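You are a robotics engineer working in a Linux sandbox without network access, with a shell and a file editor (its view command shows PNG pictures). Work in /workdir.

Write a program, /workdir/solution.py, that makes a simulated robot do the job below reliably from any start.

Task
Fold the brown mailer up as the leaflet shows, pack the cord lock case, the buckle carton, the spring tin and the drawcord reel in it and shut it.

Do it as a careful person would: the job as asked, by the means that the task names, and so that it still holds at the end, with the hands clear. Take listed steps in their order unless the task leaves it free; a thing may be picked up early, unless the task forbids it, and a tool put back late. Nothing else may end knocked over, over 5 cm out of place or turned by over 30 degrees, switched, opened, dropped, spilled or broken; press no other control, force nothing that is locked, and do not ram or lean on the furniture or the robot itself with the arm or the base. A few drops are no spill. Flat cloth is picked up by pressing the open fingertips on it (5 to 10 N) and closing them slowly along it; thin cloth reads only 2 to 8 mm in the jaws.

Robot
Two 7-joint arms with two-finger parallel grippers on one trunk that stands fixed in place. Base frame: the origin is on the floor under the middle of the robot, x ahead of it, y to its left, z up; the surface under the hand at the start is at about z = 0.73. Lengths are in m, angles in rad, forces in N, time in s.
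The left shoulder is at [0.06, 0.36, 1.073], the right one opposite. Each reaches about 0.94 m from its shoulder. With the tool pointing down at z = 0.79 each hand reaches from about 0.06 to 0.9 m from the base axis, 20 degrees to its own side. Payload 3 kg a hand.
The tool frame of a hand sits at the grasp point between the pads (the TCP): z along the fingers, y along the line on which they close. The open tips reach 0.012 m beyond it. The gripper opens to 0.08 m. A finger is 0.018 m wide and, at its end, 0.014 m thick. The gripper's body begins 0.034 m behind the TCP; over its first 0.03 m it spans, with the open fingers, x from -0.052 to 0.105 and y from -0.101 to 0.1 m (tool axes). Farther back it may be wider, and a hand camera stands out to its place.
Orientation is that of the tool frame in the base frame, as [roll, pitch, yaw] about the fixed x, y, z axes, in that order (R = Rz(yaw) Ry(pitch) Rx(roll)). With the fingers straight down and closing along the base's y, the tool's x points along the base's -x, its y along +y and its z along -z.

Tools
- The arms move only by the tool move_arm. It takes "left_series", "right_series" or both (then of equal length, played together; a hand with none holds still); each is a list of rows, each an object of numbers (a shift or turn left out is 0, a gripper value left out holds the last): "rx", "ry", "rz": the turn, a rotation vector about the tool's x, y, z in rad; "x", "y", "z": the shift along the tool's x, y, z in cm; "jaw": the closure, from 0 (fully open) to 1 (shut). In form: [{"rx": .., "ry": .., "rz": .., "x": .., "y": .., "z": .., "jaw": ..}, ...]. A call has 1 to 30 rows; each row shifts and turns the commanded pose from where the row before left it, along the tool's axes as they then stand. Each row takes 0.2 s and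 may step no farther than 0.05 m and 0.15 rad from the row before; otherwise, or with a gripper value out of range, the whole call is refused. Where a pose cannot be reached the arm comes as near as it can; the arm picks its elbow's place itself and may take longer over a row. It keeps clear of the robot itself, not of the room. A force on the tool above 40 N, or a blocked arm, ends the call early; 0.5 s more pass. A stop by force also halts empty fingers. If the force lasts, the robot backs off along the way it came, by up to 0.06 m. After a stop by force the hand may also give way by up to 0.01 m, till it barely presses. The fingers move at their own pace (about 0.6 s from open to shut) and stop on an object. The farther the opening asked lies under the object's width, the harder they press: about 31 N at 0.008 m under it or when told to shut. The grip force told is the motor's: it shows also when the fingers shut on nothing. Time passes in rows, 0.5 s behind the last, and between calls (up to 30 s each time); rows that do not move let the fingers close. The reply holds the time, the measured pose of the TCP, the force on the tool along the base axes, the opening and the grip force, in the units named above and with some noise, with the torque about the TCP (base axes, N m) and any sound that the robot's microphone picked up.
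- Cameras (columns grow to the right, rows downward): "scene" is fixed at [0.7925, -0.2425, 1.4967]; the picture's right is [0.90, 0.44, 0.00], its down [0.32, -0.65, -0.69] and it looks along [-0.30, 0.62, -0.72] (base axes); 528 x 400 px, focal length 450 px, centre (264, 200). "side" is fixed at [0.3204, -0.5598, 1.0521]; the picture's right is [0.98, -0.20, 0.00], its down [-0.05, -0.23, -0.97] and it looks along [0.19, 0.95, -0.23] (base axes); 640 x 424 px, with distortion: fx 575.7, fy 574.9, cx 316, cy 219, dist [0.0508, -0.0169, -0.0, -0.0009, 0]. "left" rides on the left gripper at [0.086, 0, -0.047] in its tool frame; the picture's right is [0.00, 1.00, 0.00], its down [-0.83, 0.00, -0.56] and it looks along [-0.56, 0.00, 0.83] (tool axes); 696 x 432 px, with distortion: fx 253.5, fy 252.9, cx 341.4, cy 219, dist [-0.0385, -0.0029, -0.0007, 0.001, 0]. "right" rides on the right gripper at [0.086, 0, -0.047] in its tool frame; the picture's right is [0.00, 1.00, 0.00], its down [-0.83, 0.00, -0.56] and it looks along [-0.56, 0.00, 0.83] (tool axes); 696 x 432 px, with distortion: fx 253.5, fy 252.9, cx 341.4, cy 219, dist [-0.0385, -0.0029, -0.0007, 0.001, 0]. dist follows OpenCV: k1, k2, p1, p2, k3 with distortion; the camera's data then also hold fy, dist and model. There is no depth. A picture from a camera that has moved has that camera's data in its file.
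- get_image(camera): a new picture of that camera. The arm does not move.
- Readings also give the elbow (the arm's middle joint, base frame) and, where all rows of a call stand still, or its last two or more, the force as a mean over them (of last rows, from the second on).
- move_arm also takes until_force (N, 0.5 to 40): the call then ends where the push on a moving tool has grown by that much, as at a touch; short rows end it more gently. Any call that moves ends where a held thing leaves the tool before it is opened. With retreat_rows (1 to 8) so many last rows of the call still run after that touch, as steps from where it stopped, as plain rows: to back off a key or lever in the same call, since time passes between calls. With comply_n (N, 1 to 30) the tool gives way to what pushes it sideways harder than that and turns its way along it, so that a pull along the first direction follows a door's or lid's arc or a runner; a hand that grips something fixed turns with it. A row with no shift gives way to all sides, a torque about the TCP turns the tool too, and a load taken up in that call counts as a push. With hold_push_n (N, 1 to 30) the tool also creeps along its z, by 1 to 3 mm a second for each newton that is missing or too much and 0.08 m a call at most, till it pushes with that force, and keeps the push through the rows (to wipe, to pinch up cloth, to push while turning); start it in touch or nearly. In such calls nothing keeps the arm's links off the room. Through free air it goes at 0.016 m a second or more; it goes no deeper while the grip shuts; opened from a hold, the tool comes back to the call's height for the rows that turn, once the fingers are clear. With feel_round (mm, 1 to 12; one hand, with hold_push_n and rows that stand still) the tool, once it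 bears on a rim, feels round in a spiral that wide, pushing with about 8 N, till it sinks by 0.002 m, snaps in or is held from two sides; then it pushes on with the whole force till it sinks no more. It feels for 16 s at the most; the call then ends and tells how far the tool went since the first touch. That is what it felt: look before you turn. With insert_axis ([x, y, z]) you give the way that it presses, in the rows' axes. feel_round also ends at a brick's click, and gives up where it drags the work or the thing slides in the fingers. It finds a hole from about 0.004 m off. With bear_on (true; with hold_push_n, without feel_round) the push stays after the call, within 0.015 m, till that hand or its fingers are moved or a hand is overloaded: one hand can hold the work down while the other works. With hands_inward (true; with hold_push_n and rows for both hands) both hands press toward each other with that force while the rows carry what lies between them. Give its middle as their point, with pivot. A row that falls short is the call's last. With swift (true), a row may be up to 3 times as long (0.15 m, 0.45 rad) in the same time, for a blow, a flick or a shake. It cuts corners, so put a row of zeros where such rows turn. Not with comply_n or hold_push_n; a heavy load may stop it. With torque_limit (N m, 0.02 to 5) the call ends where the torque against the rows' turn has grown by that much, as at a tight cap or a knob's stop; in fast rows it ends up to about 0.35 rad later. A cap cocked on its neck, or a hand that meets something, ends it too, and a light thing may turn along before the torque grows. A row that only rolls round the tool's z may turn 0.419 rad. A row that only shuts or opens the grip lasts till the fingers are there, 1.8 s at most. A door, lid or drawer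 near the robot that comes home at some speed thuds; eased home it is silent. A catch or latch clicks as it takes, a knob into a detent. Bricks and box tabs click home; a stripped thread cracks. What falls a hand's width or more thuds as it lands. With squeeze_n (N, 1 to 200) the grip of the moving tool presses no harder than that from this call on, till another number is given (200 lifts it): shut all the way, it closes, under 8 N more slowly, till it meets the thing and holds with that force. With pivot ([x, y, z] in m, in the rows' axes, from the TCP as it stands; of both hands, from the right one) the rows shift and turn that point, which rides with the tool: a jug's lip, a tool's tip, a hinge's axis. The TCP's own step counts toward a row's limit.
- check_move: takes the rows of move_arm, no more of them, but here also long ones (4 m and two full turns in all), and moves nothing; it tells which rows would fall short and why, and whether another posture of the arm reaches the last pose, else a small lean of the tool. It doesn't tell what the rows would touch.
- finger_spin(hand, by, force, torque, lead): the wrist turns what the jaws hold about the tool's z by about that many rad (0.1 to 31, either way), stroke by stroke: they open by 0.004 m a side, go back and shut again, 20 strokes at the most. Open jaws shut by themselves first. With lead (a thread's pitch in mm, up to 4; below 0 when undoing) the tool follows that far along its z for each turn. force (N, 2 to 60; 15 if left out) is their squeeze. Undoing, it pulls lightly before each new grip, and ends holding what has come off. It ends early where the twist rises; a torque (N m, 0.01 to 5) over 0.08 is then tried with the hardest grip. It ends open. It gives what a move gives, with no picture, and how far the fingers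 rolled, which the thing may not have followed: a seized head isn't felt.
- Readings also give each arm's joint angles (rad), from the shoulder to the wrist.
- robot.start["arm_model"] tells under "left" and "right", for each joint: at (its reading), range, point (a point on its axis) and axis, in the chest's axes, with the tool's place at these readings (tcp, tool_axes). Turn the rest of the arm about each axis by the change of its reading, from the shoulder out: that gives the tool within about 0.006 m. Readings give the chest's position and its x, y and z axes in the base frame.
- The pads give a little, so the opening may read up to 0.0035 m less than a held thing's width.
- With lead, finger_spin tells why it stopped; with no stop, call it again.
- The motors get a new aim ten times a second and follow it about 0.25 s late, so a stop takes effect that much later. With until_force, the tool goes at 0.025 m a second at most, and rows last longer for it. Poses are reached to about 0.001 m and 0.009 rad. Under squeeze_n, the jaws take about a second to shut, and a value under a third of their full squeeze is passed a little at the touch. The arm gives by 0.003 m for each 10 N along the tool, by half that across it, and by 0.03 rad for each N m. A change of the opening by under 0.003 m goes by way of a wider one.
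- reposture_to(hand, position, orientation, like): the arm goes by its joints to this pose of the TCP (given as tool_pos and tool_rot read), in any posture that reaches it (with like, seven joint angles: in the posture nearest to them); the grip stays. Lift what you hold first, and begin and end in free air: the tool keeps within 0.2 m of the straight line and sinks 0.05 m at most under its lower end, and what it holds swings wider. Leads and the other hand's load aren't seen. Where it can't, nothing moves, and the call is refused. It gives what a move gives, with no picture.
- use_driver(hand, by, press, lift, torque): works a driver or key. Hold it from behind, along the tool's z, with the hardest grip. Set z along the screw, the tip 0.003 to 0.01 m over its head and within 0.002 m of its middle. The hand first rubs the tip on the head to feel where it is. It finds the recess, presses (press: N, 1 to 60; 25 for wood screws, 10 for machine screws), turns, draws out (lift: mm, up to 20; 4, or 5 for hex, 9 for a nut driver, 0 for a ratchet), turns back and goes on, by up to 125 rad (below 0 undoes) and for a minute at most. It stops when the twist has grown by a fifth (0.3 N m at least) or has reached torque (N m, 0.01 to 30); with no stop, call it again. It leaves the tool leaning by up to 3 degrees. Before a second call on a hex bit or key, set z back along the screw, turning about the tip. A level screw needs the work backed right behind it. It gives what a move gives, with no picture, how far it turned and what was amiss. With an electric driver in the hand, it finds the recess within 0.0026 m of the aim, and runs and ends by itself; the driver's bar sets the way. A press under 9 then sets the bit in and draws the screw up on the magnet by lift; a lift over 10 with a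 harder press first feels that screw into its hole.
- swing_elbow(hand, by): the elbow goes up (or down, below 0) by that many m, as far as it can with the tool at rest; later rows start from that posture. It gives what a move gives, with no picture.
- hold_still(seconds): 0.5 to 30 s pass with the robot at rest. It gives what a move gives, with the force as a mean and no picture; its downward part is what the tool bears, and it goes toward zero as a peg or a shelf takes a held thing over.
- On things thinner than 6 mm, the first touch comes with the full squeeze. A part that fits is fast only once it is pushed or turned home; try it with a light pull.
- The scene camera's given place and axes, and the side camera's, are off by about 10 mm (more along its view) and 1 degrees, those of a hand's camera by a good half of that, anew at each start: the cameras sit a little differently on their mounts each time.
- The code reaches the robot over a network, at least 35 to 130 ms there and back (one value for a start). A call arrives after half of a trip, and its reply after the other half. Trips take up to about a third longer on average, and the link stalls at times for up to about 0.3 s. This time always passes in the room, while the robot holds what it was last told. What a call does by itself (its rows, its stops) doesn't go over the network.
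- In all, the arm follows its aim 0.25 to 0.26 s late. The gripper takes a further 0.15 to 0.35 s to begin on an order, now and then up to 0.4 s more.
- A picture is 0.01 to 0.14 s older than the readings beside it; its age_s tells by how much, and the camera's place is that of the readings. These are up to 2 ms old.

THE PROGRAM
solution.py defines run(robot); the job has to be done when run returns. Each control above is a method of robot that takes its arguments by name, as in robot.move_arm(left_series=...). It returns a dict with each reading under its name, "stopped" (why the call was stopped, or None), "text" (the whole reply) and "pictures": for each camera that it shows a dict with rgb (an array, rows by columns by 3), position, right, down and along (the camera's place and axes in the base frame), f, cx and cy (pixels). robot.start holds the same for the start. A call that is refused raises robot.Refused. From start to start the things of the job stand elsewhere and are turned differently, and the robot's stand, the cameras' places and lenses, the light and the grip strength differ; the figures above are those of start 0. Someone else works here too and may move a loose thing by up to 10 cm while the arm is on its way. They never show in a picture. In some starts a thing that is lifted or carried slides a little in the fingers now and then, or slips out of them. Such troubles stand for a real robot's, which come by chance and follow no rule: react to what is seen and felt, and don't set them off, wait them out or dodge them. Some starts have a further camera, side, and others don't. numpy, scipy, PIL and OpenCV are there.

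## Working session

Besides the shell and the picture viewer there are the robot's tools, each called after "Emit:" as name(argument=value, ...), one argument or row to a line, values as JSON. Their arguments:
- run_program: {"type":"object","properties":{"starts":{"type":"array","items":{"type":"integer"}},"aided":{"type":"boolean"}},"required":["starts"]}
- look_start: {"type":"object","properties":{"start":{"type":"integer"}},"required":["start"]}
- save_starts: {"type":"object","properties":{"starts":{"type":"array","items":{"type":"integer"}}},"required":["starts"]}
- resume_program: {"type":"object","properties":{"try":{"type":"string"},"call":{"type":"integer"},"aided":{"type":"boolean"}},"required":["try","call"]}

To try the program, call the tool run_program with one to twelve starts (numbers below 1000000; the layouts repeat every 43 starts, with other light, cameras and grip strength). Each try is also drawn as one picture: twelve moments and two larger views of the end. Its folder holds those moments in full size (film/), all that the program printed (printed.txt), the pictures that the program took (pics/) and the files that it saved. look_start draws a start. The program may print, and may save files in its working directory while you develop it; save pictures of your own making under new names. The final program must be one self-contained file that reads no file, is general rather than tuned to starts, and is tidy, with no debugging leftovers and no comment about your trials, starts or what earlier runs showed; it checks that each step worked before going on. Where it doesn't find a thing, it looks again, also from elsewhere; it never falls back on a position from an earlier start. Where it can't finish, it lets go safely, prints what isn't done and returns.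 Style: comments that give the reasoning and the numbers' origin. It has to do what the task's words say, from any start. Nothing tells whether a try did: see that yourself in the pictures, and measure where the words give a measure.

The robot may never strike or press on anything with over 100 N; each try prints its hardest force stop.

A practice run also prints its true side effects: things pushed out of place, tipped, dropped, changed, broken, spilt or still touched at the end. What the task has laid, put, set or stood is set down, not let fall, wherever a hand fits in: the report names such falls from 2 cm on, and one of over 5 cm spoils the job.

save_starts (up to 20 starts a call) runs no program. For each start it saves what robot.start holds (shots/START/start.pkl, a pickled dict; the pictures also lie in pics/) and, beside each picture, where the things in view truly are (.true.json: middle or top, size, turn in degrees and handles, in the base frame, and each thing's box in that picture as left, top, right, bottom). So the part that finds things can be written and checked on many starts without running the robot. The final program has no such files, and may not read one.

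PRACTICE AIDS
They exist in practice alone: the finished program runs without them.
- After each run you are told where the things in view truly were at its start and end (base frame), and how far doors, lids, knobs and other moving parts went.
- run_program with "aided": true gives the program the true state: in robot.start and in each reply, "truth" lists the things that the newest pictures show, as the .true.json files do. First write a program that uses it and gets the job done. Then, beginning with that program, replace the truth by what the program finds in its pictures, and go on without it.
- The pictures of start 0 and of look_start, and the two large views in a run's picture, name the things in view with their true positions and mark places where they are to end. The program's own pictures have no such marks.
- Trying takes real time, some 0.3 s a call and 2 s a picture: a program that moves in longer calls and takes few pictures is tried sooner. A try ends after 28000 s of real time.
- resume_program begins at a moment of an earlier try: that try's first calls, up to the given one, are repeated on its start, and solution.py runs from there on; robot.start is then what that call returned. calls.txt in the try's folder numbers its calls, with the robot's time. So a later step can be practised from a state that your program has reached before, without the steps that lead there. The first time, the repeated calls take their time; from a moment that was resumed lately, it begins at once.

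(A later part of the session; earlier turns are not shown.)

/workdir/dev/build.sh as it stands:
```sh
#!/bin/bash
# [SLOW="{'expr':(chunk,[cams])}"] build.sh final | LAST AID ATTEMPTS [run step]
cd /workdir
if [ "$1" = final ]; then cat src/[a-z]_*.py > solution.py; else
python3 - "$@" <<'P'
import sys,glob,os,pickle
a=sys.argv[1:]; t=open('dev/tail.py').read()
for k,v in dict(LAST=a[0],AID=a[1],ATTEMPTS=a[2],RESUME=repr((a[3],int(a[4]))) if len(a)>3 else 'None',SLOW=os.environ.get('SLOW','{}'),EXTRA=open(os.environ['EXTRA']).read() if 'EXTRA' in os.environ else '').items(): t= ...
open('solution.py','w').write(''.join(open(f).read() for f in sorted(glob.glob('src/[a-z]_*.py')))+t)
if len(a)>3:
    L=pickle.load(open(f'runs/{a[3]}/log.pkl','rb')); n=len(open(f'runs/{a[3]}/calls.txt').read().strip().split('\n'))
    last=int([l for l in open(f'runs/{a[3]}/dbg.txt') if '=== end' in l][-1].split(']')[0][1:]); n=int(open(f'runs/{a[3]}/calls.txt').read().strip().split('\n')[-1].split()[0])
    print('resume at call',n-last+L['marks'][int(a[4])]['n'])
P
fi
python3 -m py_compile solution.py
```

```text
truly, parts that move: brown mailer back wall turns from 90 (shut) to 0 (open) degrees: -0 at the start, -0 to 91.3 on the way, 86.8 at the end; brown mailer left outer wall turns from 90 (shut) to 0 (open) degrees: -0 at the start, -0 to 90.4 on the way, 89.5 at the end; brown mailer left back ear turns from 90 (shut) to 0 (open) degrees: 0 at the start, -0.1 to 149 on the way, 89.5 at the end; brown mailer left wall top turns from 90 (shut) to 0 (open) degrees: 0 at the start, -0.1 to 94.9 on the way, 94.2 at the end; brown mailer front wall turns from 90 (shut) to 0 (open) degrees: 0 at the start, 0 to 124.2 on the way, 89 at the end; brown mailer left front ear turns from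 90 (shut) to 0 (open) degrees: -0 at the start, -0 to 90 on the way, 89.5 at the end; brown mailer lid turns from 90 (shut) to 0 (open) degrees: -0 at the start, -2.2 to 93.2 on the way, 93.2 at the end; brown mailer left inner wall turns from 90 (shut) to 0 (open) degrees: 0 at the start, 0 to 104.9 on the way, 85.1 at the end
The mailer is folded, packed and shut.

start 103: the program ran to its end; ended at 758 s after 382 calls; force stops 1, the hardest at 40 N; side effects: none; picture: runs/071_start103/film.png
truly, at the start (base frame, m): brown mailer middle [0.532, 0.079, 0.731], turned -78.0 degrees; cord lock case middle [0.432, 0.371, 0.741], turned -41.0 degrees; brown mailer inside top [0.536, 0.079, 0.733], turned -78.0 degrees; buckle carton middle [0.791, 0.434, 0.74], turned 77.0 degrees; spring tin middle [0.58, 0.374, 0.74], turned -37.0 degrees; drawcord reel middle [0.639, 0.307, 0.74], turned 178.0 degrees; brown mailer front wall middle [0.449, 0.062, 0.731], turned to 0.0 degrees (shut 90.0, open 0.0); brown mailer right front ear middle [0.473, -0.05, 0.731], turned to -0.0 degrees (shut 90.0, open 0.0); brown mailer right outer wall middle [0.556, -0.042, 0.731], turned to -0.0 degrees (shut 90.0, open 0.0); brown mailer left front ear middle [0.427, 0.174, 0.731], turned to -0.0 degrees (shut 90.0, open 0.0); brown mailer back wall middle [0.615, 0.095, 0.731], turned to -0.0 degrees (shut 90.0, open 0.0); brown mailer right wall top middle [0.563, -0.073, 0.731], turned to 0.0 degrees (shut 90.0, open 0.0); brown mailer left outer wall middle [0.507, 0.199, 0.731], turned to -0.0 degrees (shut 90.0, open 0.0); brown mailer right back ear middle [0.636, -0.017, 0.731], turned to 0.0 degrees (shut 90.0, open 0.0); brown mailer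 right inner wall middle [0.569, -0.104, 0.731], turned to 0.0 degrees (shut 90.0, open 0.0); brown mailer left wall top middle [0.501, 0.23, 0.731], turned to 0.0 degrees (shut 90.0, open 0.0)
truly, at the end (base frame, m): brown mailer middle [0.483, 0.033, 0.731], turned -90.0 degrees; cord lock case middle [0.513, 0.056, 0.744], turned -90.0 degrees; brown mailer inside top [0.487, 0.033, 0.733], turned -90.0 degrees; buckle carton middle [0.461, -0.006, 0.743], turned 89.0 degrees; spring tin middle [0.51, -0.012, 0.743], turned 60.0 degrees; drawcord reel middle [0.459, 0.067, 0.743], turned -153.0 degrees; brown mailer left wall top middle [0.484, 0.123, 0.79], turned to 87.4 degrees (shut 90.0, open 0.0); brown mailer right wall top middle [0.482, -0.057, 0.79], turned to 82.6 degrees (shut 90.0, open 0.0); brown mailer left lid wing middle [0.49, 0.113, 0.767], turned to 95.5 degrees (shut 90.0, open 0.0); brown mailer left outer wall middle [0.484, 0.127, 0.761], turned to 89.5 degrees (shut 90.0, open 0.0); brown mailer right lid wing middle [0.489, -0.046, 0.767], turned to 96.8 degrees (shut 90.0, open 0.0); brown mailer left inner wall middle [0.484, 0.12, 0.761], turned to 91.9 degrees (shut 90.0, open 0.0); brown mailer right outer wall middle [0.482, -0.06, 0.761], turned to 89.5 degrees (shut 90.0, open 0.0); brown mailer left back ear middle [0.517, 0.123, 0.761], turned to 89.4 degrees (shut 90.0, open 0.0); brown mailer left front ear middle [0.452, 0.124, 0.759], turned to 89.5 degrees (shut 90.0, open 0.0); brown mailer right inner wall middle [0.482, -0.053, 0.762], turned to 96.6 degrees (shut 90.0, open 0.0)
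truly, parts that move: brown mailer front wall turns from 90 (shut) to 0 (open) degrees: 0 at the start, 0 to 123.7 on the way, 89.3 at the end; brown mailer right front ear turns from 90 (shut) to 0 (open) degrees: -0 at the start, -0 to 97.2 on the way, 89.5 at the end; brown mailer right outer wall turns from 90 (shut) to 0 (open) degrees: -0 at the start, -0 to 93.4 on the way, 89.5 at the end; brown mailer left front ear turns from 90 (shut) to 0 (open) degrees: -0 at the start, -0 to 90 on the way, 89.5 at the end; brown mailer back wall turns from 90 (shut) to 0 (open) degrees: -0 at the start, -0 to 91.3 on the way, 84.9 at the end; brown mailer right wall top turns from 90 (shut) to 0 (open) degrees: 0 at the start, -0.5 to 91.3 on the way, 82.6 at the end; brown mailer left outer wall turns from 90 (shut) to 0 (open) degrees: -0 at the start, -0 to 90.4 on the way, 89.5 at the end; brown mailer right back ear turns from 90 (shut) to 0 (open) degrees: 0 at the start, 0 to 139.4 on the way, 89.5 at the end
raising the front wall: stopped in row 29 (right hand): the force on the tool passed its limit at 40 N (the readings are from after the stop); the commanded pose is now the measured one
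The mailer is folded, packed and shut.

start 104: the program ran to its end; ended at 826 s after 399 calls; force stops 0; side effects: none; picture: runs/071_start104/film.png
truly, at the start (base frame, m): brown mailer middle [0.334, 0.074, 0.731], turned -91.0 degrees; cord lock case middle [0.643, 0.242, 0.741], turned -78.0 degrees; brown mailer inside top [0.338, 0.074, 0.733], turned -91.0 degrees; buckle carton middle [0.492, 0.298, 0.74], turned -152.0 degrees; spring tin middle [0.603, 0.522, 0.74], turned -121.0 degrees; drawcord reel middle [0.393, 0.359, 0.74], turned -154.0 degrees; brown mailer lid middle [0.501, 0.072, 0.731], turned to -0.0 degrees (shut 90.0, open 0.0); brown mailer back wall middle [0.418, 0.073, 0.731], turned to -0.0 degrees (shut 90.0, open 0.0); brown mailer right lid wing middle [0.501, -0.031, 0.731], turned to 0.0 degrees (shut 90.0, open 0.0); brown mailer tuck flap middle [0.58, 0.071, 0.731], turned to -0.0 degrees (shut 90.0, open 0.0); brown mailer right back ear middle [0.416, -0.042, 0.731], turned to 0.0 degrees (shut 90.0, open 0.0); brown mailer left lid wing middle [0.503, 0.175, 0.731], turned to 0.0 degrees (shut 90.0, open 0.0); brown mailer left back ear middle [0.418, 0.187, 0.731], turned to 0.0 degrees (shut 90.0, open 0.0); brown mailer right outer wall middle [0.332, -0.049, 0.731], turned to -0.0 degrees (shut 90.0, open 0.0); brown mailer right wall top middle [0.332, -0.081, 0.731], turned to 0.0 degrees (shut 90.0, open 0.0); brown mailer left outer wall middle [0.335, 0.196, 0.731], turned to -0.0 degrees (shut 90.0, open 0.0)
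truly, at the end (base frame, m): brown mailer middle [0.473, 0.035, 0.731], turned -92.0 degrees; cord lock case middle [0.504, 0.056, 0.744], turned -91.0 degrees; brown mailer inside top [0.477, 0.035, 0.733], turned -92.0 degrees; buckle carton middle [0.451, -0.004, 0.743], turned -92.0 degrees; spring tin middle [0.5, -0.006, 0.743], turned -90.0 degrees; drawcord reel middle [0.45, 0.069, 0.743], turned -126.0 degrees; brown mailer left wall top middle [0.475, 0.125, 0.79], turned to 87.6 degrees (shut 90.0, open 0.0); brown mailer right wall top middle [0.47, -0.055, 0.789], turned to 93.4 degrees (shut 90.0, open 0.0); brown mailer left lid wing middle [0.48, 0.114, 0.767], turned to 97.7 degrees (shut 90.0, open 0.0); brown mailer left outer wall middle [0.475, 0.129, 0.761], turned to 89.5 degrees (shut 90.0, open 0.0); brown mailer right lid wing middle [0.476, -0.045, 0.767], turned to 95.3 degrees (shut 90.0, open 0.0); brown mailer left inner wall middle [0.475, 0.122, 0.761], turned to 91.7 degrees (shut 90.0, open 0.0); brown mailer right outer wall middle [0.47, -0.058, 0.761], turned to 89.5 degrees (shut 90.0, open 0.0); brown mailer left back ear middle [0.508, 0.124, 0.761], turned to 89.4 degrees (shut 90.0, open 0.0); brown mailer right back ear middle [0.503, -0.056, 0.761], turned to 89.4 degrees (shut 90.0, open 0.0); brown mailer left front ear middle [0.443, 0.126, 0.76], turned to 89.5 degrees (shut 90.0, open 0.0)
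truly, parts that move: brown mailer lid turns from 90 (shut) to 0 (open) degrees: -0 at the start, -0.9 to 95.7 on the way, 95.7 at the end; brown mailer back wall turns from 90 (shut) to 0 (open) degrees: -0 at the start, -0.1 to 91.3 on the way, 85.7 at the end; brown mailer right lid wing turns from 90 (shut) to 0 (open) degrees: 0 at the start, -0.8 to 172 on the way, 95.3 at the end; brown mailer tuck flap turns from 90 (shut) to 0 (open) degrees: -0 at the start, -2.5 to 100.5 on the way, 83.2 at the end; brown mailer right back ear turns from 90 (shut) to 0 (open) degrees: 0 at the start, 0 to 147.1 on the way, 89.4 at the end; brown mailer left lid wing turns from 90 (shut) to 0 (open) degrees: 0 at the start, -3.3 to 172 on the way, 97.7 at the end; brown mailer left back ear turns from 90 (shut) to 0 (open) degrees: 0 at the start, -0.1 to 145.4 on the way, 89.4 at the end; brown mailer right outer wall turns from 90 (shut) to 0 (open) degrees: -0 at the start, -0.7 to 94.1 on the way, 89.5 at the end
folding in the right ears: the right outer wall stands at 3 degrees
The mailer is folded, packed and shut.

start 105: the program ran to its end; ended at 806 s after 408 calls; force stops 0; side effects: none; picture: runs/071_start105/film.png
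truly, at the start (base frame, m): brown mailer middle [0.561, 0.145, 0.731], turned -144.0 degrees; cord lock case middle [0.465, 0.301, 0.741], turned 65.0 degrees; brown mailer inside top [0.563, 0.142, 0.733], turned -144.0 degrees; buckle carton middle [0.482, 0.435, 0.74], turned -161.0 degrees; spring tin middle [0.508, 0.574, 0.74], turned 131.0 degrees; drawcord reel middle [0.777, 0.516, 0.74], turned -62.0 degrees; brown mailer right back ear middle [0.517, 0.011, 0.731], turned to 0.0 degrees (shut 90.0, open 0.0); brown mailer back wall middle [0.61, 0.076, 0.731], turned to -0.0 degrees (shut 90.0, open 0.0); brown mailer right lid wing middle [0.575, -0.052, 0.731], turned to 0.0 degrees (shut 90.0, open 0.0); brown mailer lid middle [0.659, 0.009, 0.731], turned to -0.0 degrees (shut 90.0, open 0.0); brown mailer right outer wall middle [0.461, 0.074, 0.731], turned to -0.0 degrees (shut 90.0, open 0.0); brown mailer right wall top middle [0.435, 0.055, 0.731], turned to 0.0 degrees (shut 90.0, open 0.0); brown mailer right inner wall middle [0.409, 0.036, 0.731], turned to 0.0 degrees (shut 90.0, open 0.0); brown mailer tuck flap middle [0.705, -0.055, 0.731], turned to -0.0 degrees (shut 90.0, open 0.0); brown mailer left back ear middle [0.702, 0.144, 0.731], turned to 0.0 degrees (shut 90.0, open 0.0); liner ring middle [0.525, -0.165, 0.75], turned -90.0 degrees
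truly, at the end (base frame, m): brown mailer middle [0.471, 0.139, 0.731], turned -91.0 degrees; cord lock case middle [0.499, 0.161, 0.744], turned 90.0 degrees; brown mailer inside top [0.475, 0.139, 0.733], turned -91.0 degrees; buckle carton middle [0.449, 0.101, 0.743], turned -91.0 degrees; spring tin middle [0.497, 0.096, 0.743], turned 48.0 degrees; drawcord reel middle [0.448, 0.173, 0.743], turned -3.0 degrees; brown mailer left wall top middle [0.472, 0.23, 0.79], turned to 89.1 degrees (shut 90.0, open 0.0); brown mailer right wall top middle [0.47, 0.049, 0.79], turned to 81.6 degrees (shut 90.0, open 0.0); brown mailer left lid wing middle [0.476, 0.22, 0.767], turned to 93.3 degrees (shut 90.0, open 0.0); brown mailer left outer wall middle [0.472, 0.233, 0.761], turned to 89.5 degrees (shut 90.0, open 0.0); brown mailer left inner wall middle [0.471, 0.226, 0.761], turned to 90.2 degrees (shut 90.0, open 0.0); brown mailer left back ear middle [0.504, 0.229, 0.76], turned to 89.5 degrees (shut 90.0, open 0.0); brown mailer right lid wing middle [0.474, 0.059, 0.767], turned to 93.5 degrees (shut 90.0, open 0.0); brown mailer right outer wall middle [0.47, 0.046, 0.761], turned to 89.6 degrees (shut 90.0, open 0.0); brown mailer left front ear middle [0.44, 0.23, 0.76], turned to 89.5 degrees (shut 90.0, open 0.0); brown mailer right inner wall middle [0.47, 0.053, 0.762], turned to 97.6 degrees (shut 90.0, open 0.0)
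truly, parts that move: brown mailer right back ear turns from 90 (shut) to 0 (open) degrees: 0 at the start, 0 to 142.4 on the way, 89.5 at the end; brown mailer back wall turns from 90 (shut) to 0 (open) degrees: -0 at the start, -0.1 to 91.3 on the way, 87.1 at the end; brown mailer right lid wing turns from 90 (shut) to 0 (open) degrees: 0 at the start, -1.5 to 172 on the way, 93.5 at the end; brown mailer lid turns from 90 (shut) to 0 (open) degrees: -0 at the start, -0.2 to 94.3 on the way, 94.3 at the end; brown mailer right outer wall turns from 90 (shut) to 0 (open) degrees: -0 at the start, -0 to 92.3 on the way, 89.6 at the end; brown mailer right wall top turns from 90 (shut) to 0 (open) degrees: 0 at the start, -0.5 to 98.4 on the way, 81.6 at the end; brown mailer right inner wall turns from 90 (shut) to 0 (open) degrees: 0 at the start, 0 to 110.9 on the way, 97.6 at the end; brown mailer tuck flap turns from 90 (shut) to 0 (open) degrees: -0 at the start, -2 to 105.4 on the way, 84.7 at the end
making room: the buckle carton is not in the jaws
The mailer is folded, packed and shut.

start 106: the program ran to its end; ended at 785 s after 388 calls; force stops 0; side effects: none; picture: runs/071_start106/film.png
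truly, at the start (base frame, m): brown mailer middle [0.464, 0.171, 0.731], turned -118.0 degrees; cord lock case middle [0.429, 0.438, 0.741], turned -10.0 degrees; brown mailer inside top [0.467, 0.169, 0.733], turned -118.0 degrees; buckle carton middle [0.587, 0.532, 0.74], turned 15.0 degrees; spring tin middle [0.337, 0.357, 0.74], turned 50.0 degrees; drawcord reel middle [0.507, 0.45, 0.74], turned 107.0 degrees; brown mailer right back ear middle [0.483, 0.031, 0.731], turned to 0.0 degrees (shut 90.0, open 0.0); brown mailer right outer wall middle [0.406, 0.063, 0.731], turned to -0.0 degrees (shut 90.0, open 0.0); brown mailer back wall middle [0.538, 0.131, 0.731], turned to -0.0 degrees (shut 90.0, open 0.0); brown mailer right wall top middle [0.391, 0.034, 0.731], turned to 0.0 degrees (shut 90.0, open 0.0); brown mailer right lid wing middle [0.563, 0.0, 0.731], turned to 0.0 degrees (shut 90.0, open 0.0); brown mailer right inner wall middle [0.375, 0.006, 0.731], turned to 0.0 degrees (shut 90.0, open 0.0); brown mailer lid middle [0.611, 0.091, 0.731], turned to -0.0 degrees (shut 90.0, open 0.0); brown mailer right front ear middle [0.336, 0.109, 0.731], turned to -0.0 degrees (shut 90.0, open 0.0); brown mailer front wall middle [0.39, 0.211, 0.731], turned to 0.0 degrees (shut 90.0, open 0.0); brown mailer left front ear middle [0.445, 0.311, 0.731], turned to -0.0 degrees (shut 90.0, open 0.0)
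truly, at the end (base frame, m): brown mailer middle [0.483, 0.14, 0.731], turned -89.0 degrees; cord lock case middle [0.513, 0.162, 0.744], turned -89.0 degrees; brown mailer inside top [0.487, 0.14, 0.733], turned -89.0 degrees; buckle carton middle [0.461, 0.099, 0.743], turned -89.0 degrees; spring tin middle [0.511, 0.097, 0.743], turned 17.0 degrees; drawcord reel middle [0.458, 0.173, 0.743], turned 138.0 degrees; brown mailer left wall top middle [0.481, 0.231, 0.79], turned to 87.7 degrees (shut 90.0, open 0.0); brown mailer right wall top middle [0.484, 0.05, 0.79], turned to 79.8 degrees (shut 90.0, open 0.0); brown mailer left lid wing middle [0.488, 0.221, 0.768], turned to 93.7 degrees (shut 90.0, open 0.0); brown mailer left outer wall middle [0.481, 0.234, 0.761], turned to 89.5 degrees (shut 90.0, open 0.0); brown mailer left inner wall middle [0.481, 0.227, 0.761], turned to 91.5 degrees (shut 90.0, open 0.0); brown mailer left back ear middle [0.515, 0.231, 0.761], turned to 89.4 degrees (shut 90.0, open 0.0); brown mailer left front ear middle [0.45, 0.23, 0.76], turned to 89.5 degrees (shut 90.0, open 0.0); brown mailer right lid wing middle [0.49, 0.06, 0.768], turned to 93.9 degrees (shut 90.0, open 0.0); brown mailer right outer wall middle [0.484, 0.047, 0.761], turned to 89.6 degrees (shut 90.0, open 0.0); brown mailer right inner wall middle [0.484, 0.054, 0.762], turned to 99.3 degrees (shut 90.0, open 0.0)
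truly, parts that move: brown mailer right back ear turns from 90 (shut) to 0 (open) degrees: 0 at the start, -7.5 to 139 on the way, 89.5 at the end; brown mailer right outer wall turns from 90 (shut) to 0 (open) degrees: -0 at the start, -0 to 93.7 on the way, 89.6 at the end; brown mailer back wall turns from 90 (shut) to 0 (open) degrees: -0 at the start, -0.1 to 91.3 on the way, 84.9 at the end; brown mailer right wall top turns from 90 (shut) to 0 (open) degrees: 0 at the start, -0.5 to 89.5 on the way, 79.8 at the end; brown mailer right lid wing turns from 90 (shut) to 0 (open) degrees: 0 at the start, -0.6 to 172 on the way, 93.9 at the end; brown mailer right inner wall turns from 90 (shut) to 0 (open) degrees: 0 at the start, 0 to 109.4 on the way, 99.3 at the end; brown mailer lid turns from 90 (shut) to 0 (open) degrees: -0 at the start, -0 to 95.6 on the way, 95.6 at the end; brown mailer right front ear turns from 90 (shut) to 0 (open) degrees: -0 at the start, -0 to 98.3 on the way, 89.5 at the end
making room: the cord lock case is not in the jaws
The mailer is folded, packed and shut.

start 107: the program ran to its end; ended at 767 s after 380 calls; force stops 0; side effects: none; picture: runs/071_start107/film.png
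truly, at the start (base frame, m): brown mailer middle [0.497, 0.201, 0.731], turned -149.0 degrees; cord lock case middle [0.688, 0.492, 0.741], turned -38.0 degrees; brown mailer inside top [0.499, 0.198, 0.733], turned -149.0 degrees; buckle carton middle [0.588, 0.514, 0.74], turned 35.0 degrees; spring tin middle [0.555, 0.43, 0.74], turned -42.0 degrees; drawcord reel middle [0.384, 0.467, 0.74], turned 173.0 degrees; brown mailer right back ear middle [0.441, 0.071, 0.731], turned to 0.0 degrees (shut 90.0, open 0.0); brown mailer right lid wing middle [0.494, 0.004, 0.731], turned to 0.0 degrees (shut 90.0, open 0.0); brown mailer right wall top middle [0.364, 0.122, 0.731], turned to 0.0 degrees (shut 90.0, open 0.0); brown mailer right inner wall middle [0.336, 0.106, 0.731], turned to 0.0 degrees (shut 90.0, open 0.0); brown mailer right outer wall middle [0.391, 0.139, 0.731], turned to -0.0 degrees (shut 90.0, open 0.0); brown mailer back wall middle [0.54, 0.129, 0.731], turned to -0.0 degrees (shut 90.0, open 0.0); brown mailer lid middle [0.582, 0.057, 0.731], turned to -0.0 degrees (shut 90.0, open 0.0); brown mailer right front ear middle [0.356, 0.214, 0.731], turned to -0.0 degrees (shut 90.0, open 0.0); brown mailer front wall middle [0.454, 0.274, 0.731], turned to 0.0 degrees (shut 90.0, open 0.0); brown mailer tuck flap middle [0.623, -0.011, 0.731], turned to -0.0 degrees (shut 90.0, open 0.0)
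truly, at the end (base frame, m): brown mailer middle [0.486, 0.087, 0.731], turned -89.0 degrees; cord lock case middle [0.514, 0.11, 0.744], turned -89.0 degrees; brown mailer inside top [0.49, 0.087, 0.733], turned -89.0 degrees; buckle carton middle [0.466, 0.045, 0.743], turned -89.0 degrees; spring tin middle [0.513, 0.047, 0.743], turned 4.0 degrees; drawcord reel middle [0.463, 0.119, 0.743], turned -155.0 degrees; brown mailer left wall top middle [0.484, 0.177, 0.79], turned to 88.1 degrees (shut 90.0, open 0.0); brown mailer right wall top middle [0.488, -0.003, 0.789], turned to 93.3 degrees (shut 90.0, open 0.0); brown mailer left lid wing middle [0.488, 0.168, 0.767], turned to 92.6 degrees (shut 90.0, open 0.0); brown mailer left outer wall middle [0.484, 0.181, 0.761], turned to 89.5 degrees (shut 90.0, open 0.0); brown mailer left inner wall middle [0.484, 0.173, 0.761], turned to 91.2 degrees (shut 90.0, open 0.0); brown mailer left back ear middle [0.516, 0.178, 0.76], turned to 89.5 degrees (shut 90.0, open 0.0); brown mailer right lid wing middle [0.492, 0.007, 0.767], turned to 95.5 degrees (shut 90.0, open 0.0); brown mailer left front ear middle [0.452, 0.177, 0.76], turned to 89.5 degrees (shut 90.0, open 0.0); brown mailer right outer wall middle [0.488, -0.006, 0.761], turned to 89.5 degrees (shut 90.0, open 0.0); brown mailer right inner wall middle [0.487, 0.001, 0.761], turned to 85.9 degrees (shut 90.0, open 0.0)
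truly, parts that move: brown mailer right back ear turns from 90 (shut) to 0 (open) degrees: 0 at the start, 0 to 145.6 on the way, 89.5 at the end; brown mailer right lid wing turns from 90 (shut) to 0 (open) degrees: 0 at the start, -1.3 to 172 on the way, 95.5 at the end; brown mailer right wall top turns from 90 (shut) to 0 (open) degrees: 0 at the start, -0.6 to 96.3 on the way, 93.3 at the end; brown mailer right inner wall turns from 90 (shut) to 0 (open) degrees: 0 at the start, 0 to 110 on the way, 85.9 at the end; brown mailer right outer wall turns from 90 (shut) to 0 (open) degrees: -0 at the start, -0.1 to 93.3 on the way, 89.5 at the end; brown mailer back wall turns from 90 (shut) to 0 (open) degrees: -0 at the start, -0.1 to 91.3 on the way, 87.1 at the end; brown mailer lid turns from 90 (shut) to 0 (open) degrees: -0 at the start, -3.2 to 94.3 on the way, 94.3 at the end; brown mailer right front ear turns from 90 (shut) to 0 (open) degrees: -0 at the start, -0.3 to 97.1 on the way, 89.5 at the end
packing the spring tin: stopped in row 15 (left hand): the held thing left the tool; the commanded pose is now the measured one
The mailer is folded, packed and shut.

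start 108: the program ran to its end; ended at 775 s after 394 calls; force stops 0; side effects: none; picture: runs/071_start108/film.png
truly, at the start (base frame, m): brown mailer middle [0.48, 0.083, 0.731], turned -106.0 degrees; cord lock case middle [0.631, 0.322, 0.741], turned 156.0 degrees; brown mailer inside top [0.484, 0.082, 0.733], turned -106.0 degrees; buckle carton middle [0.76, 0.282, 0.74], turned -96.0 degrees; spring tin middle [0.462, 0.352, 0.74], turned 161.0 degrees; drawcord reel middle [0.635, 0.397, 0.74], turned -175.0 degrees; brown mailer right outer wall middle [0.445, -0.034, 0.731], turned to -0.0 degrees (shut 90.0, open 0.0); brown mailer right wall top middle [0.436, -0.065, 0.731], turned to 0.0 degrees (shut 90.0, open 0.0); brown mailer right front ear middle [0.368, -0.003, 0.731], turned to -0.0 degrees (shut 90.0, open 0.0); brown mailer right inner wall middle [0.427, -0.096, 0.731], turned to 0.0 degrees (shut 90.0, open 0.0); brown mailer right back ear middle [0.527, -0.05, 0.731], turned to 0.0 degrees (shut 90.0, open 0.0); brown mailer front wall middle [0.399, 0.107, 0.731], turned to 0.0 degrees (shut 90.0, open 0.0); brown mailer left front ear middle [0.432, 0.216, 0.731], turned to -0.0 degrees (shut 90.0, open 0.0); brown mailer back wall middle [0.561, 0.059, 0.731], turned to -0.0 degrees (shut 90.0, open 0.0); brown mailer left inner wall middle [0.532, 0.262, 0.731], turned to 0.0 degrees (shut 90.0, open 0.0); brown mailer right lid wing middle [0.612, -0.063, 0.731], turned to 0.0 degrees (shut 90.0, open 0.0)
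truly, at the end (base frame, m): brown mailer middle [0.492, 0.033, 0.731], turned -89.0 degrees; cord lock case middle [0.52, 0.057, 0.744], turned -89.0 degrees; brown mailer inside top [0.496, 0.034, 0.733], turned -89.0 degrees; buckle carton middle [0.471, -0.007, 0.743], turned -89.0 degrees; spring tin middle [0.521, -0.01, 0.743], turned 171.0 degrees; drawcord reel middle [0.468, 0.066, 0.743], turned -84.0 degrees; brown mailer left wall top middle [0.491, 0.124, 0.79], turned to 88.5 degrees (shut 90.0, open 0.0); brown mailer right wall top middle [0.493, -0.057, 0.789], turned to 93.4 degrees (shut 90.0, open 0.0); brown mailer left lid wing middle [0.495, 0.114, 0.767], turned to 92.9 degrees (shut 90.0, open 0.0); brown mailer left outer wall middle [0.491, 0.127, 0.761], turned to 89.5 degrees (shut 90.0, open 0.0); brown mailer right lid wing middle [0.497, -0.047, 0.768], turned to 94.7 degrees (shut 90.0, open 0.0); brown mailer left inner wall middle [0.491, 0.12, 0.761], turned to 90.8 degrees (shut 90.0, open 0.0); brown mailer right outer wall middle [0.493, -0.06, 0.761], turned to 89.5 degrees (shut 90.0, open 0.0); brown mailer left front ear middle [0.459, 0.123, 0.759], turned to 89.5 degrees (shut 90.0, open 0.0); brown mailer left back ear middle [0.523, 0.124, 0.76], turned to 89.5 degrees (shut 90.0, open 0.0); brown mailer right front ear middle [0.462, -0.057, 0.759], turned to 89.5 degrees (shut 90.0, open 0.0)
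truly, parts that move: brown mailer right outer wall turns from 90 (shut) to 0 (open) degrees: -0 at the start, -0.1 to 92.6 on the way, 89.5 at the end; brown mailer right wall top turns from 90 (shut) to 0 (open) degrees: 0 at the start, -0.5 to 98.2 on the way, 93.4 at the end; brown mailer right front ear turns from 90 (shut) to 0 (open) degrees: -0 at the start, -0 to 95.4 on the way, 89.5 at the end; brown mailer right inner wall turns from 90 (shut) to 0 (open) degrees: 0 at the start, 0 to 108.9 on the way, 85.7 at the end; brown mailer right back ear turns from 90 (shut) to 0 (open) degrees: 0 at the start, -0.3 to 142.6 on the way, 89.5 at the end; brown mailer front wall turns from 90 (shut) to 0 (open) degrees: 0 at the start, 0 to 124.7 on the way, 89.2 at the end; brown mailer left front ear turns from 90 (shut) to 0 (open) degrees: -0 at the start, -0 to 90 on the way, 89.5 at the end; brown mailer back wall turns from 90 (shut) to 0 (open) degrees: -0 at the start, -0.1 to 91.3 on the way, 87 at the end
raising the front wall: stopped (left hand): the arm was blocked (hand on something outside); the commanded pose is now the measured one
packing the cord lock case: stopped in row 21 (left hand): the held thing left the tool; the commanded pose is now the measured one
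The mailer is folded, packed and shut.

start 109: the program ran to its end; ended at 763 s after 383 calls; force stops 0; side effects: none; picture: runs/071_start109/film.png
truly, at the start (base frame, m): brown mailer middle [0.49, 0.133, 0.731], turned -97.0 degrees; cord lock case middle [0.788, 0.446, 0.741], turned 107.0 degrees; brown mailer inside top [0.494, 0.132, 0.733], turned -97.0 degrees; buckle carton middle [0.537, 0.467, 0.74], turned -138.0 degrees; spring tin middle [0.616, 0.314, 0.74], turned -76.0 degrees; drawcord reel middle [0.692, 0.425, 0.74], turned 172.0 degrees; brown mailer right outer wall middle [0.475, 0.011, 0.731], turned to -0.0 degrees (shut 90.0, open 0.0); brown mailer right wall top middle [0.471, -0.021, 0.731], turned to 0.0 degrees (shut 90.0, open 0.0); brown mailer right front ear middle [0.393, 0.03, 0.731], turned to -0.0 degrees (shut 90.0, open 0.0); brown mailer right back ear middle [0.558, 0.009, 0.731], turned to 0.0 degrees (shut 90.0, open 0.0); brown mailer front wall middle [0.407, 0.143, 0.731], turned to -0.0 degrees (shut 90.0, open 0.0); brown mailer back wall middle [0.574, 0.122, 0.731], turned to -0.0 degrees (shut 90.0, open 0.0); brown mailer right inner wall middle [0.467, -0.052, 0.731], turned to 0.0 degrees (shut 90.0, open 0.0); brown mailer right lid wing middle [0.644, 0.009, 0.731], turned to 0.0 degrees (shut 90.0, open 0.0); brown mailer lid middle [0.656, 0.112, 0.731], turned to -0.0 degrees (shut 90.0, open 0.0); brown mailer left outer wall middle [0.505, 0.254, 0.731], turned to -0.0 degrees (shut 90.0, open 0.0)
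truly, at the end (base frame, m): brown mailer middle [0.526, 0.087, 0.731], turned -89.0 degrees; cord lock case middle [0.554, 0.109, 0.744], turned 91.0 degrees; brown mailer inside top [0.53, 0.087, 0.733], turned -89.0 degrees; buckle carton middle [0.504, 0.047, 0.743], turned -89.0 degrees; spring tin middle [0.552, 0.044, 0.743], turned 18.0 degrees; drawcord reel middle [0.501, 0.12, 0.743], turned -96.0 degrees; brown mailer left wall top middle [0.524, 0.177, 0.79], turned to 88.2 degrees (shut 90.0, open 0.0); brown mailer right wall top middle [0.528, -0.003, 0.79], turned to 82.8 degrees (shut 90.0, open 0.0); brown mailer left lid wing middle [0.53, 0.168, 0.768], turned to 94.6 degrees (shut 90.0, open 0.0); brown mailer left outer wall middle [0.524, 0.181, 0.761], turned to 89.5 degrees (shut 90.0, open 0.0); brown mailer right lid wing middle [0.534, 0.007, 0.768], turned to 94.4 degrees (shut 90.0, open 0.0); brown mailer left back ear middle [0.558, 0.178, 0.761], turned to 89.4 degrees (shut 90.0, open 0.0); brown mailer left inner wall middle [0.524, 0.174, 0.761], turned to 91.0 degrees (shut 90.0, open 0.0); brown mailer right outer wall middle [0.528, -0.006, 0.761], turned to 89.5 degrees (shut 90.0, open 0.0); brown mailer right inner wall middle [0.528, 0.001, 0.762], turned to 96.4 degrees (shut 90.0, open 0.0); brown mailer left front ear middle [0.492, 0.177, 0.759], turned to 89.5 degrees (shut 90.0, open 0.0)
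truly, parts that move: brown mailer right outer wall turns from 90 (shut) to 0 (open) degrees: -0 at the start, -0.1 to 92.2 on the way, 89.5 at the end; brown mailer right wall top turns from 90 (shut) to 0 (open) degrees: 0 at the start, -0.5 to 97.5 on the way, 82.8 at the end; brown mailer right front ear turns from 90 (shut) to 0 (open) degrees: -0 at the start, -0.1 to 94.9 on the way, 89.5 at the end; brown mailer right back ear turns from 90 (shut) to 0 (open) degrees: 0 at the start, 0 to 142.6 on the way, 89.5 at the end; brown mailer front wall turns from 90 (shut) to 0 (open) degrees: -0 at the start, -0 to 124.9 on the way, 89.2 at the end; brown mailer back wall turns from 90 (shut) to 0 (open) degrees: -0 at the start, -1.4 to 91.3 on the way, 84.8 at the end; brown mailer right inner wall turns from 90 (shut) to 0 (open) degrees: 0 at the start, 0 to 106.3 on the way, 96.4 at the end; brown mailer right lid wing turns from 90 (shut) to 0 (open) degrees: 0 at the start, -1.5 to 172 on the way, 94.4 at the end
packing the buckle carton: the buckle carton is not in the jaws
The mailer is folded, packed and shut.

start 110: the program ran to its end; ended at 729 s after 374 calls; force stops 1, the hardest at 40 N; side effects: none; picture: runs/071_start110/film.png
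truly, at the start (base frame, m): brown mailer middle [0.426, 0.024, 0.731], turned -117.0 degrees; cord lock case middle [0.615, 0.202, 0.741], turned -125.0 degrees; brown mailer inside top [0.43, 0.022, 0.733], turned -117.0 degrees; buckle carton middle [0.636, 0.389, 0.74], turned 24.0 degrees; spring tin middle [0.522, 0.327, 0.74], turned 63.0 degrees; drawcord reel middle [0.554, 0.403, 0.74], turned -36.0 degrees; brown mailer back wall middle [0.502, -0.015, 0.731], turned to -0.0 degrees (shut 90.0, open 0.0); brown mailer left back ear middle [0.553, 0.087, 0.731], turned to 0.0 degrees (shut 90.0, open 0.0); brown mailer lid middle [0.575, -0.053, 0.731], turned to -0.0 degrees (shut 90.0, open 0.0); brown mailer left outer wall middle [0.483, 0.133, 0.731], turned to -0.0 degrees (shut 90.0, open 0.0); brown mailer right back ear middle [0.448, -0.116, 0.731], turned to 0.0 degrees (shut 90.0, open 0.0); brown mailer left lid wing middle [0.623, 0.038, 0.731], turned to 0.0 degrees (shut 90.0, open 0.0); brown mailer front wall middle [0.352, 0.063, 0.731], turned to 0.0 degrees (shut 90.0, open 0.0); brown mailer left wall top middle [0.497, 0.161, 0.731], turned to 0.0 degrees (shut 90.0, open 0.0); brown mailer right outer wall middle [0.37, -0.085, 0.731], turned to -0.0 degrees (shut 90.0, open 0.0); brown mailer right lid wing middle [0.528, -0.145, 0.731], turned to 0.0 degrees (shut 90.0, open 0.0)
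truly, at the end (base frame, m): brown mailer middle [0.48, 0.034, 0.731], turned -90.0 degrees; cord lock case middle [0.508, 0.057, 0.744], turned -88.0 degrees; brown mailer inside top [0.484, 0.034, 0.733], turned -90.0 degrees; buckle carton middle [0.458, -0.007, 0.743], turned 90.0 degrees; spring tin middle [0.509, -0.007, 0.743], turned 130.0 degrees; drawcord reel middle [0.454, 0.067, 0.743], turned 25.0 degrees; brown mailer left wall top middle [0.48, 0.125, 0.79], turned to 88.7 degrees (shut 90.0, open 0.0); brown mailer right wall top middle [0.481, -0.056, 0.79], turned to 84.6 degrees (shut 90.0, open 0.0); brown mailer left lid wing middle [0.485, 0.114, 0.767], turned to 95.3 degrees (shut 90.0, open 0.0); brown mailer left outer wall middle [0.48, 0.128, 0.761], turned to 89.5 degrees (shut 90.0, open 0.0); brown mailer right lid wing middle [0.486, -0.045, 0.767], turned to 95.9 degrees (shut 90.0, open 0.0); brown mailer left inner wall middle [0.48, 0.121, 0.761], turned to 90.6 degrees (shut 90.0, open 0.0); brown mailer right outer wall middle [0.481, -0.059, 0.761], turned to 89.5 degrees (shut 90.0, open 0.0); brown mailer left back ear middle [0.513, 0.125, 0.761], turned to 89.4 degrees (shut 90.0, open 0.0); brown mailer left front ear middle [0.448, 0.124, 0.759], turned to 89.5 degrees (shut 90.0, open 0.0); brown mailer right inner wall middle [0.481, -0.052, 0.762], turned to 94.7 degrees (shut 90.0, open 0.0)
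truly, parts that move: brown mailer back wall turns from 90 (shut) to 0 (open) degrees: -0 at the start, -0 to 91.3 on the way, 85.9 at the end; brown mailer left back ear turns from 90 (shut) to 0 (open) degrees: 0 at the start, 0 to 145.9 on the way, 89.4 at the end; brown mailer lid turns from 90 (shut) to 0 (open) degrees: -0 at the start, -0 to 95.2 on the way, 95.1 at the end; brown mailer left outer wall turns from 90 (shut) to 0 (open) degrees: -0 at the start, -0 to 90.4 on the way, 89.5 at the end; brown mailer right back ear turns from 90 (shut) to 0 (open) degrees: 0 at the start, 0 to 145.6 on the way, 89.5 at the end; brown mailer left lid wing turns from 90 (shut) to 0 (open) degrees: 0 at the start, -2.8 to 172 on the way, 95.3 at the end; brown mailer front wall turns from 90 (shut) to 0 (open) degrees: 0 at the start, 0 to 124.1 on the way, 89.5 at the end; brown mailer left wall top turns from 90 (shut) to 0 (open) degrees: 0 at the start, 0 to 89.8 on the way, 88.7 at the end
The mailer is folded, packed and shut.

start 111: the program ran to its end; ended at 751 s after 364 calls; force stops 0; side effects: none; picture: runs/071_start111/film.png
truly, at the start (base frame, m): brown mailer middle [0.576, 0.192, 0.731], turned -146.0 degrees; cord lock case middle [0.604, 0.434, 0.741], turned 59.0 degrees; brown mailer inside top [0.579, 0.189, 0.733], turned -146.0 degrees; buckle carton middle [0.492, 0.437, 0.74], turned -101.0 degrees; spring tin middle [0.669, 0.526, 0.74], turned -33.0 degrees; drawcord reel middle [0.418, 0.452, 0.74], turned 98.0 degrees; brown mailer right inner wall middle [0.423, 0.086, 0.731], turned to 0.0 degrees (shut 90.0, open 0.0); brown mailer right wall top middle [0.449, 0.104, 0.731], turned to 0.0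 degrees (shut 90.0, open 0.0); brown mailer right outer wall middle [0.475, 0.123, 0.731], turned to -0.0 degrees (shut 90.0, open 0.0); brown mailer right back ear middle [0.529, 0.059, 0.731], turned to 0.0 degrees (shut 90.0, open 0.0); brown mailer right front ear middle [0.435, 0.196, 0.731], turned to -0.0 degrees (shut 90.0, open 0.0); brown mailer front wall middle [0.529, 0.261, 0.731], turned to 0.0 degrees (shut 90.0, open 0.0); brown mailer right lid wing middle [0.587, -0.005, 0.731], turned to 0.0 degrees (shut 90.0, open 0.0); liner ring middle [0.525, -0.165, 0.75], turned -90.0 degrees; brown mailer back wall middle [0.624, 0.122, 0.731], turned to -0.0 degrees (shut 90.0, open 0.0); brown mailer left front ear middle [0.624, 0.325, 0.731], turned to -0.0 degrees (shut 90.0, open 0.0)
truly, at the end (base frame, m): brown mailer middle [0.478, 0.126, 0.731], turned -90.0 degrees; cord lock case middle [0.504, 0.149, 0.744], turned 91.0 degrees; brown mailer inside top [0.482, 0.126, 0.733], turned -90.0 degrees; buckle carton middle [0.458, 0.086, 0.743], turned -89.0 degrees; spring tin middle [0.504, 0.087, 0.743], turned -87.0 degrees; drawcord reel middle [0.451, 0.16, 0.743], turned -171.0 degrees; brown mailer right wall top middle [0.478, 0.036, 0.789], turned to 90.7 degrees (shut 90.0, open 0.0); brown mailer left wall top middle [0.477, 0.217, 0.79], turned to 85.2 degrees (shut 90.0, open 0.0); brown mailer right lid wing middle [0.482, 0.046, 0.768], turned to 94.4 degrees (shut 90.0, open 0.0); brown mailer left lid wing middle [0.481, 0.207, 0.768], turned to 93.3 degrees (shut 90.0, open 0.0); brown mailer right outer wall middle [0.478, 0.033, 0.761], turned to 89.5 degrees (shut 90.0, open 0.0); brown mailer left outer wall middle [0.477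, 0.22, 0.761], turned to 89.5 degrees (shut 90.0, open 0.0); brown mailer right inner wall middle [0.478, 0.04, 0.761], turned to 88.6 degrees (shut 90.0, open 0.0); brown mailer left inner wall middle [0.477, 0.213, 0.762], turned to 94.1 degrees (shut 90.0, open 0.0); brown mailer right back ear middle [0.511, 0.036, 0.761], turned to 89.4 degrees (shut 90.0, open 0.0); brown mailer left back ear middle [0.51, 0.217, 0.761], turned to 89.5 degrees (shut 90.0, open 0.0)
truly, parts that move: brown mailer right inner wall turns from 90 (shut) to 0 (open) degrees: 0 at the start, 0 to 106.3 on the way, 88.6 at the end; brown mailer right wall top turns from 90 (shut) to 0 (open) degrees: 0 at the start, -0.4 to 96 on the way, 90.7 at the end; brown mailer right outer wall turns from 90 (shut) to 0 (open) degrees: -0 at the start, -0 to 91.2 on the way, 89.5 at the end; brown mailer right back ear turns from 90 (shut) to 0 (open) degrees: 0 at the start, 0 to 143.8 on the way, 89.4 at the end; brown mailer right front ear turns from 90 (shut) to 0 (open) degrees: -0 at the start, -0 to 92.5 on the way, 89.5 at the end; brown mailer front wall turns from 90 (shut) to 0 (open) degrees: 0 at the start, 0 to 124.1 on the way, 89.2 at the end; brown mailer right lid wing turns from 90 (shut) to 0 (open) degrees: 0 at the start, -1.4 to 172 on the way, 94.4 at the end; brown mailer back wall turns from 90 (shut) to 0 (open) degrees: -0 at the start, -0.1 to 91.3 on the way, 86.5 at the end
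The mailer is folded, packed and shut.
```

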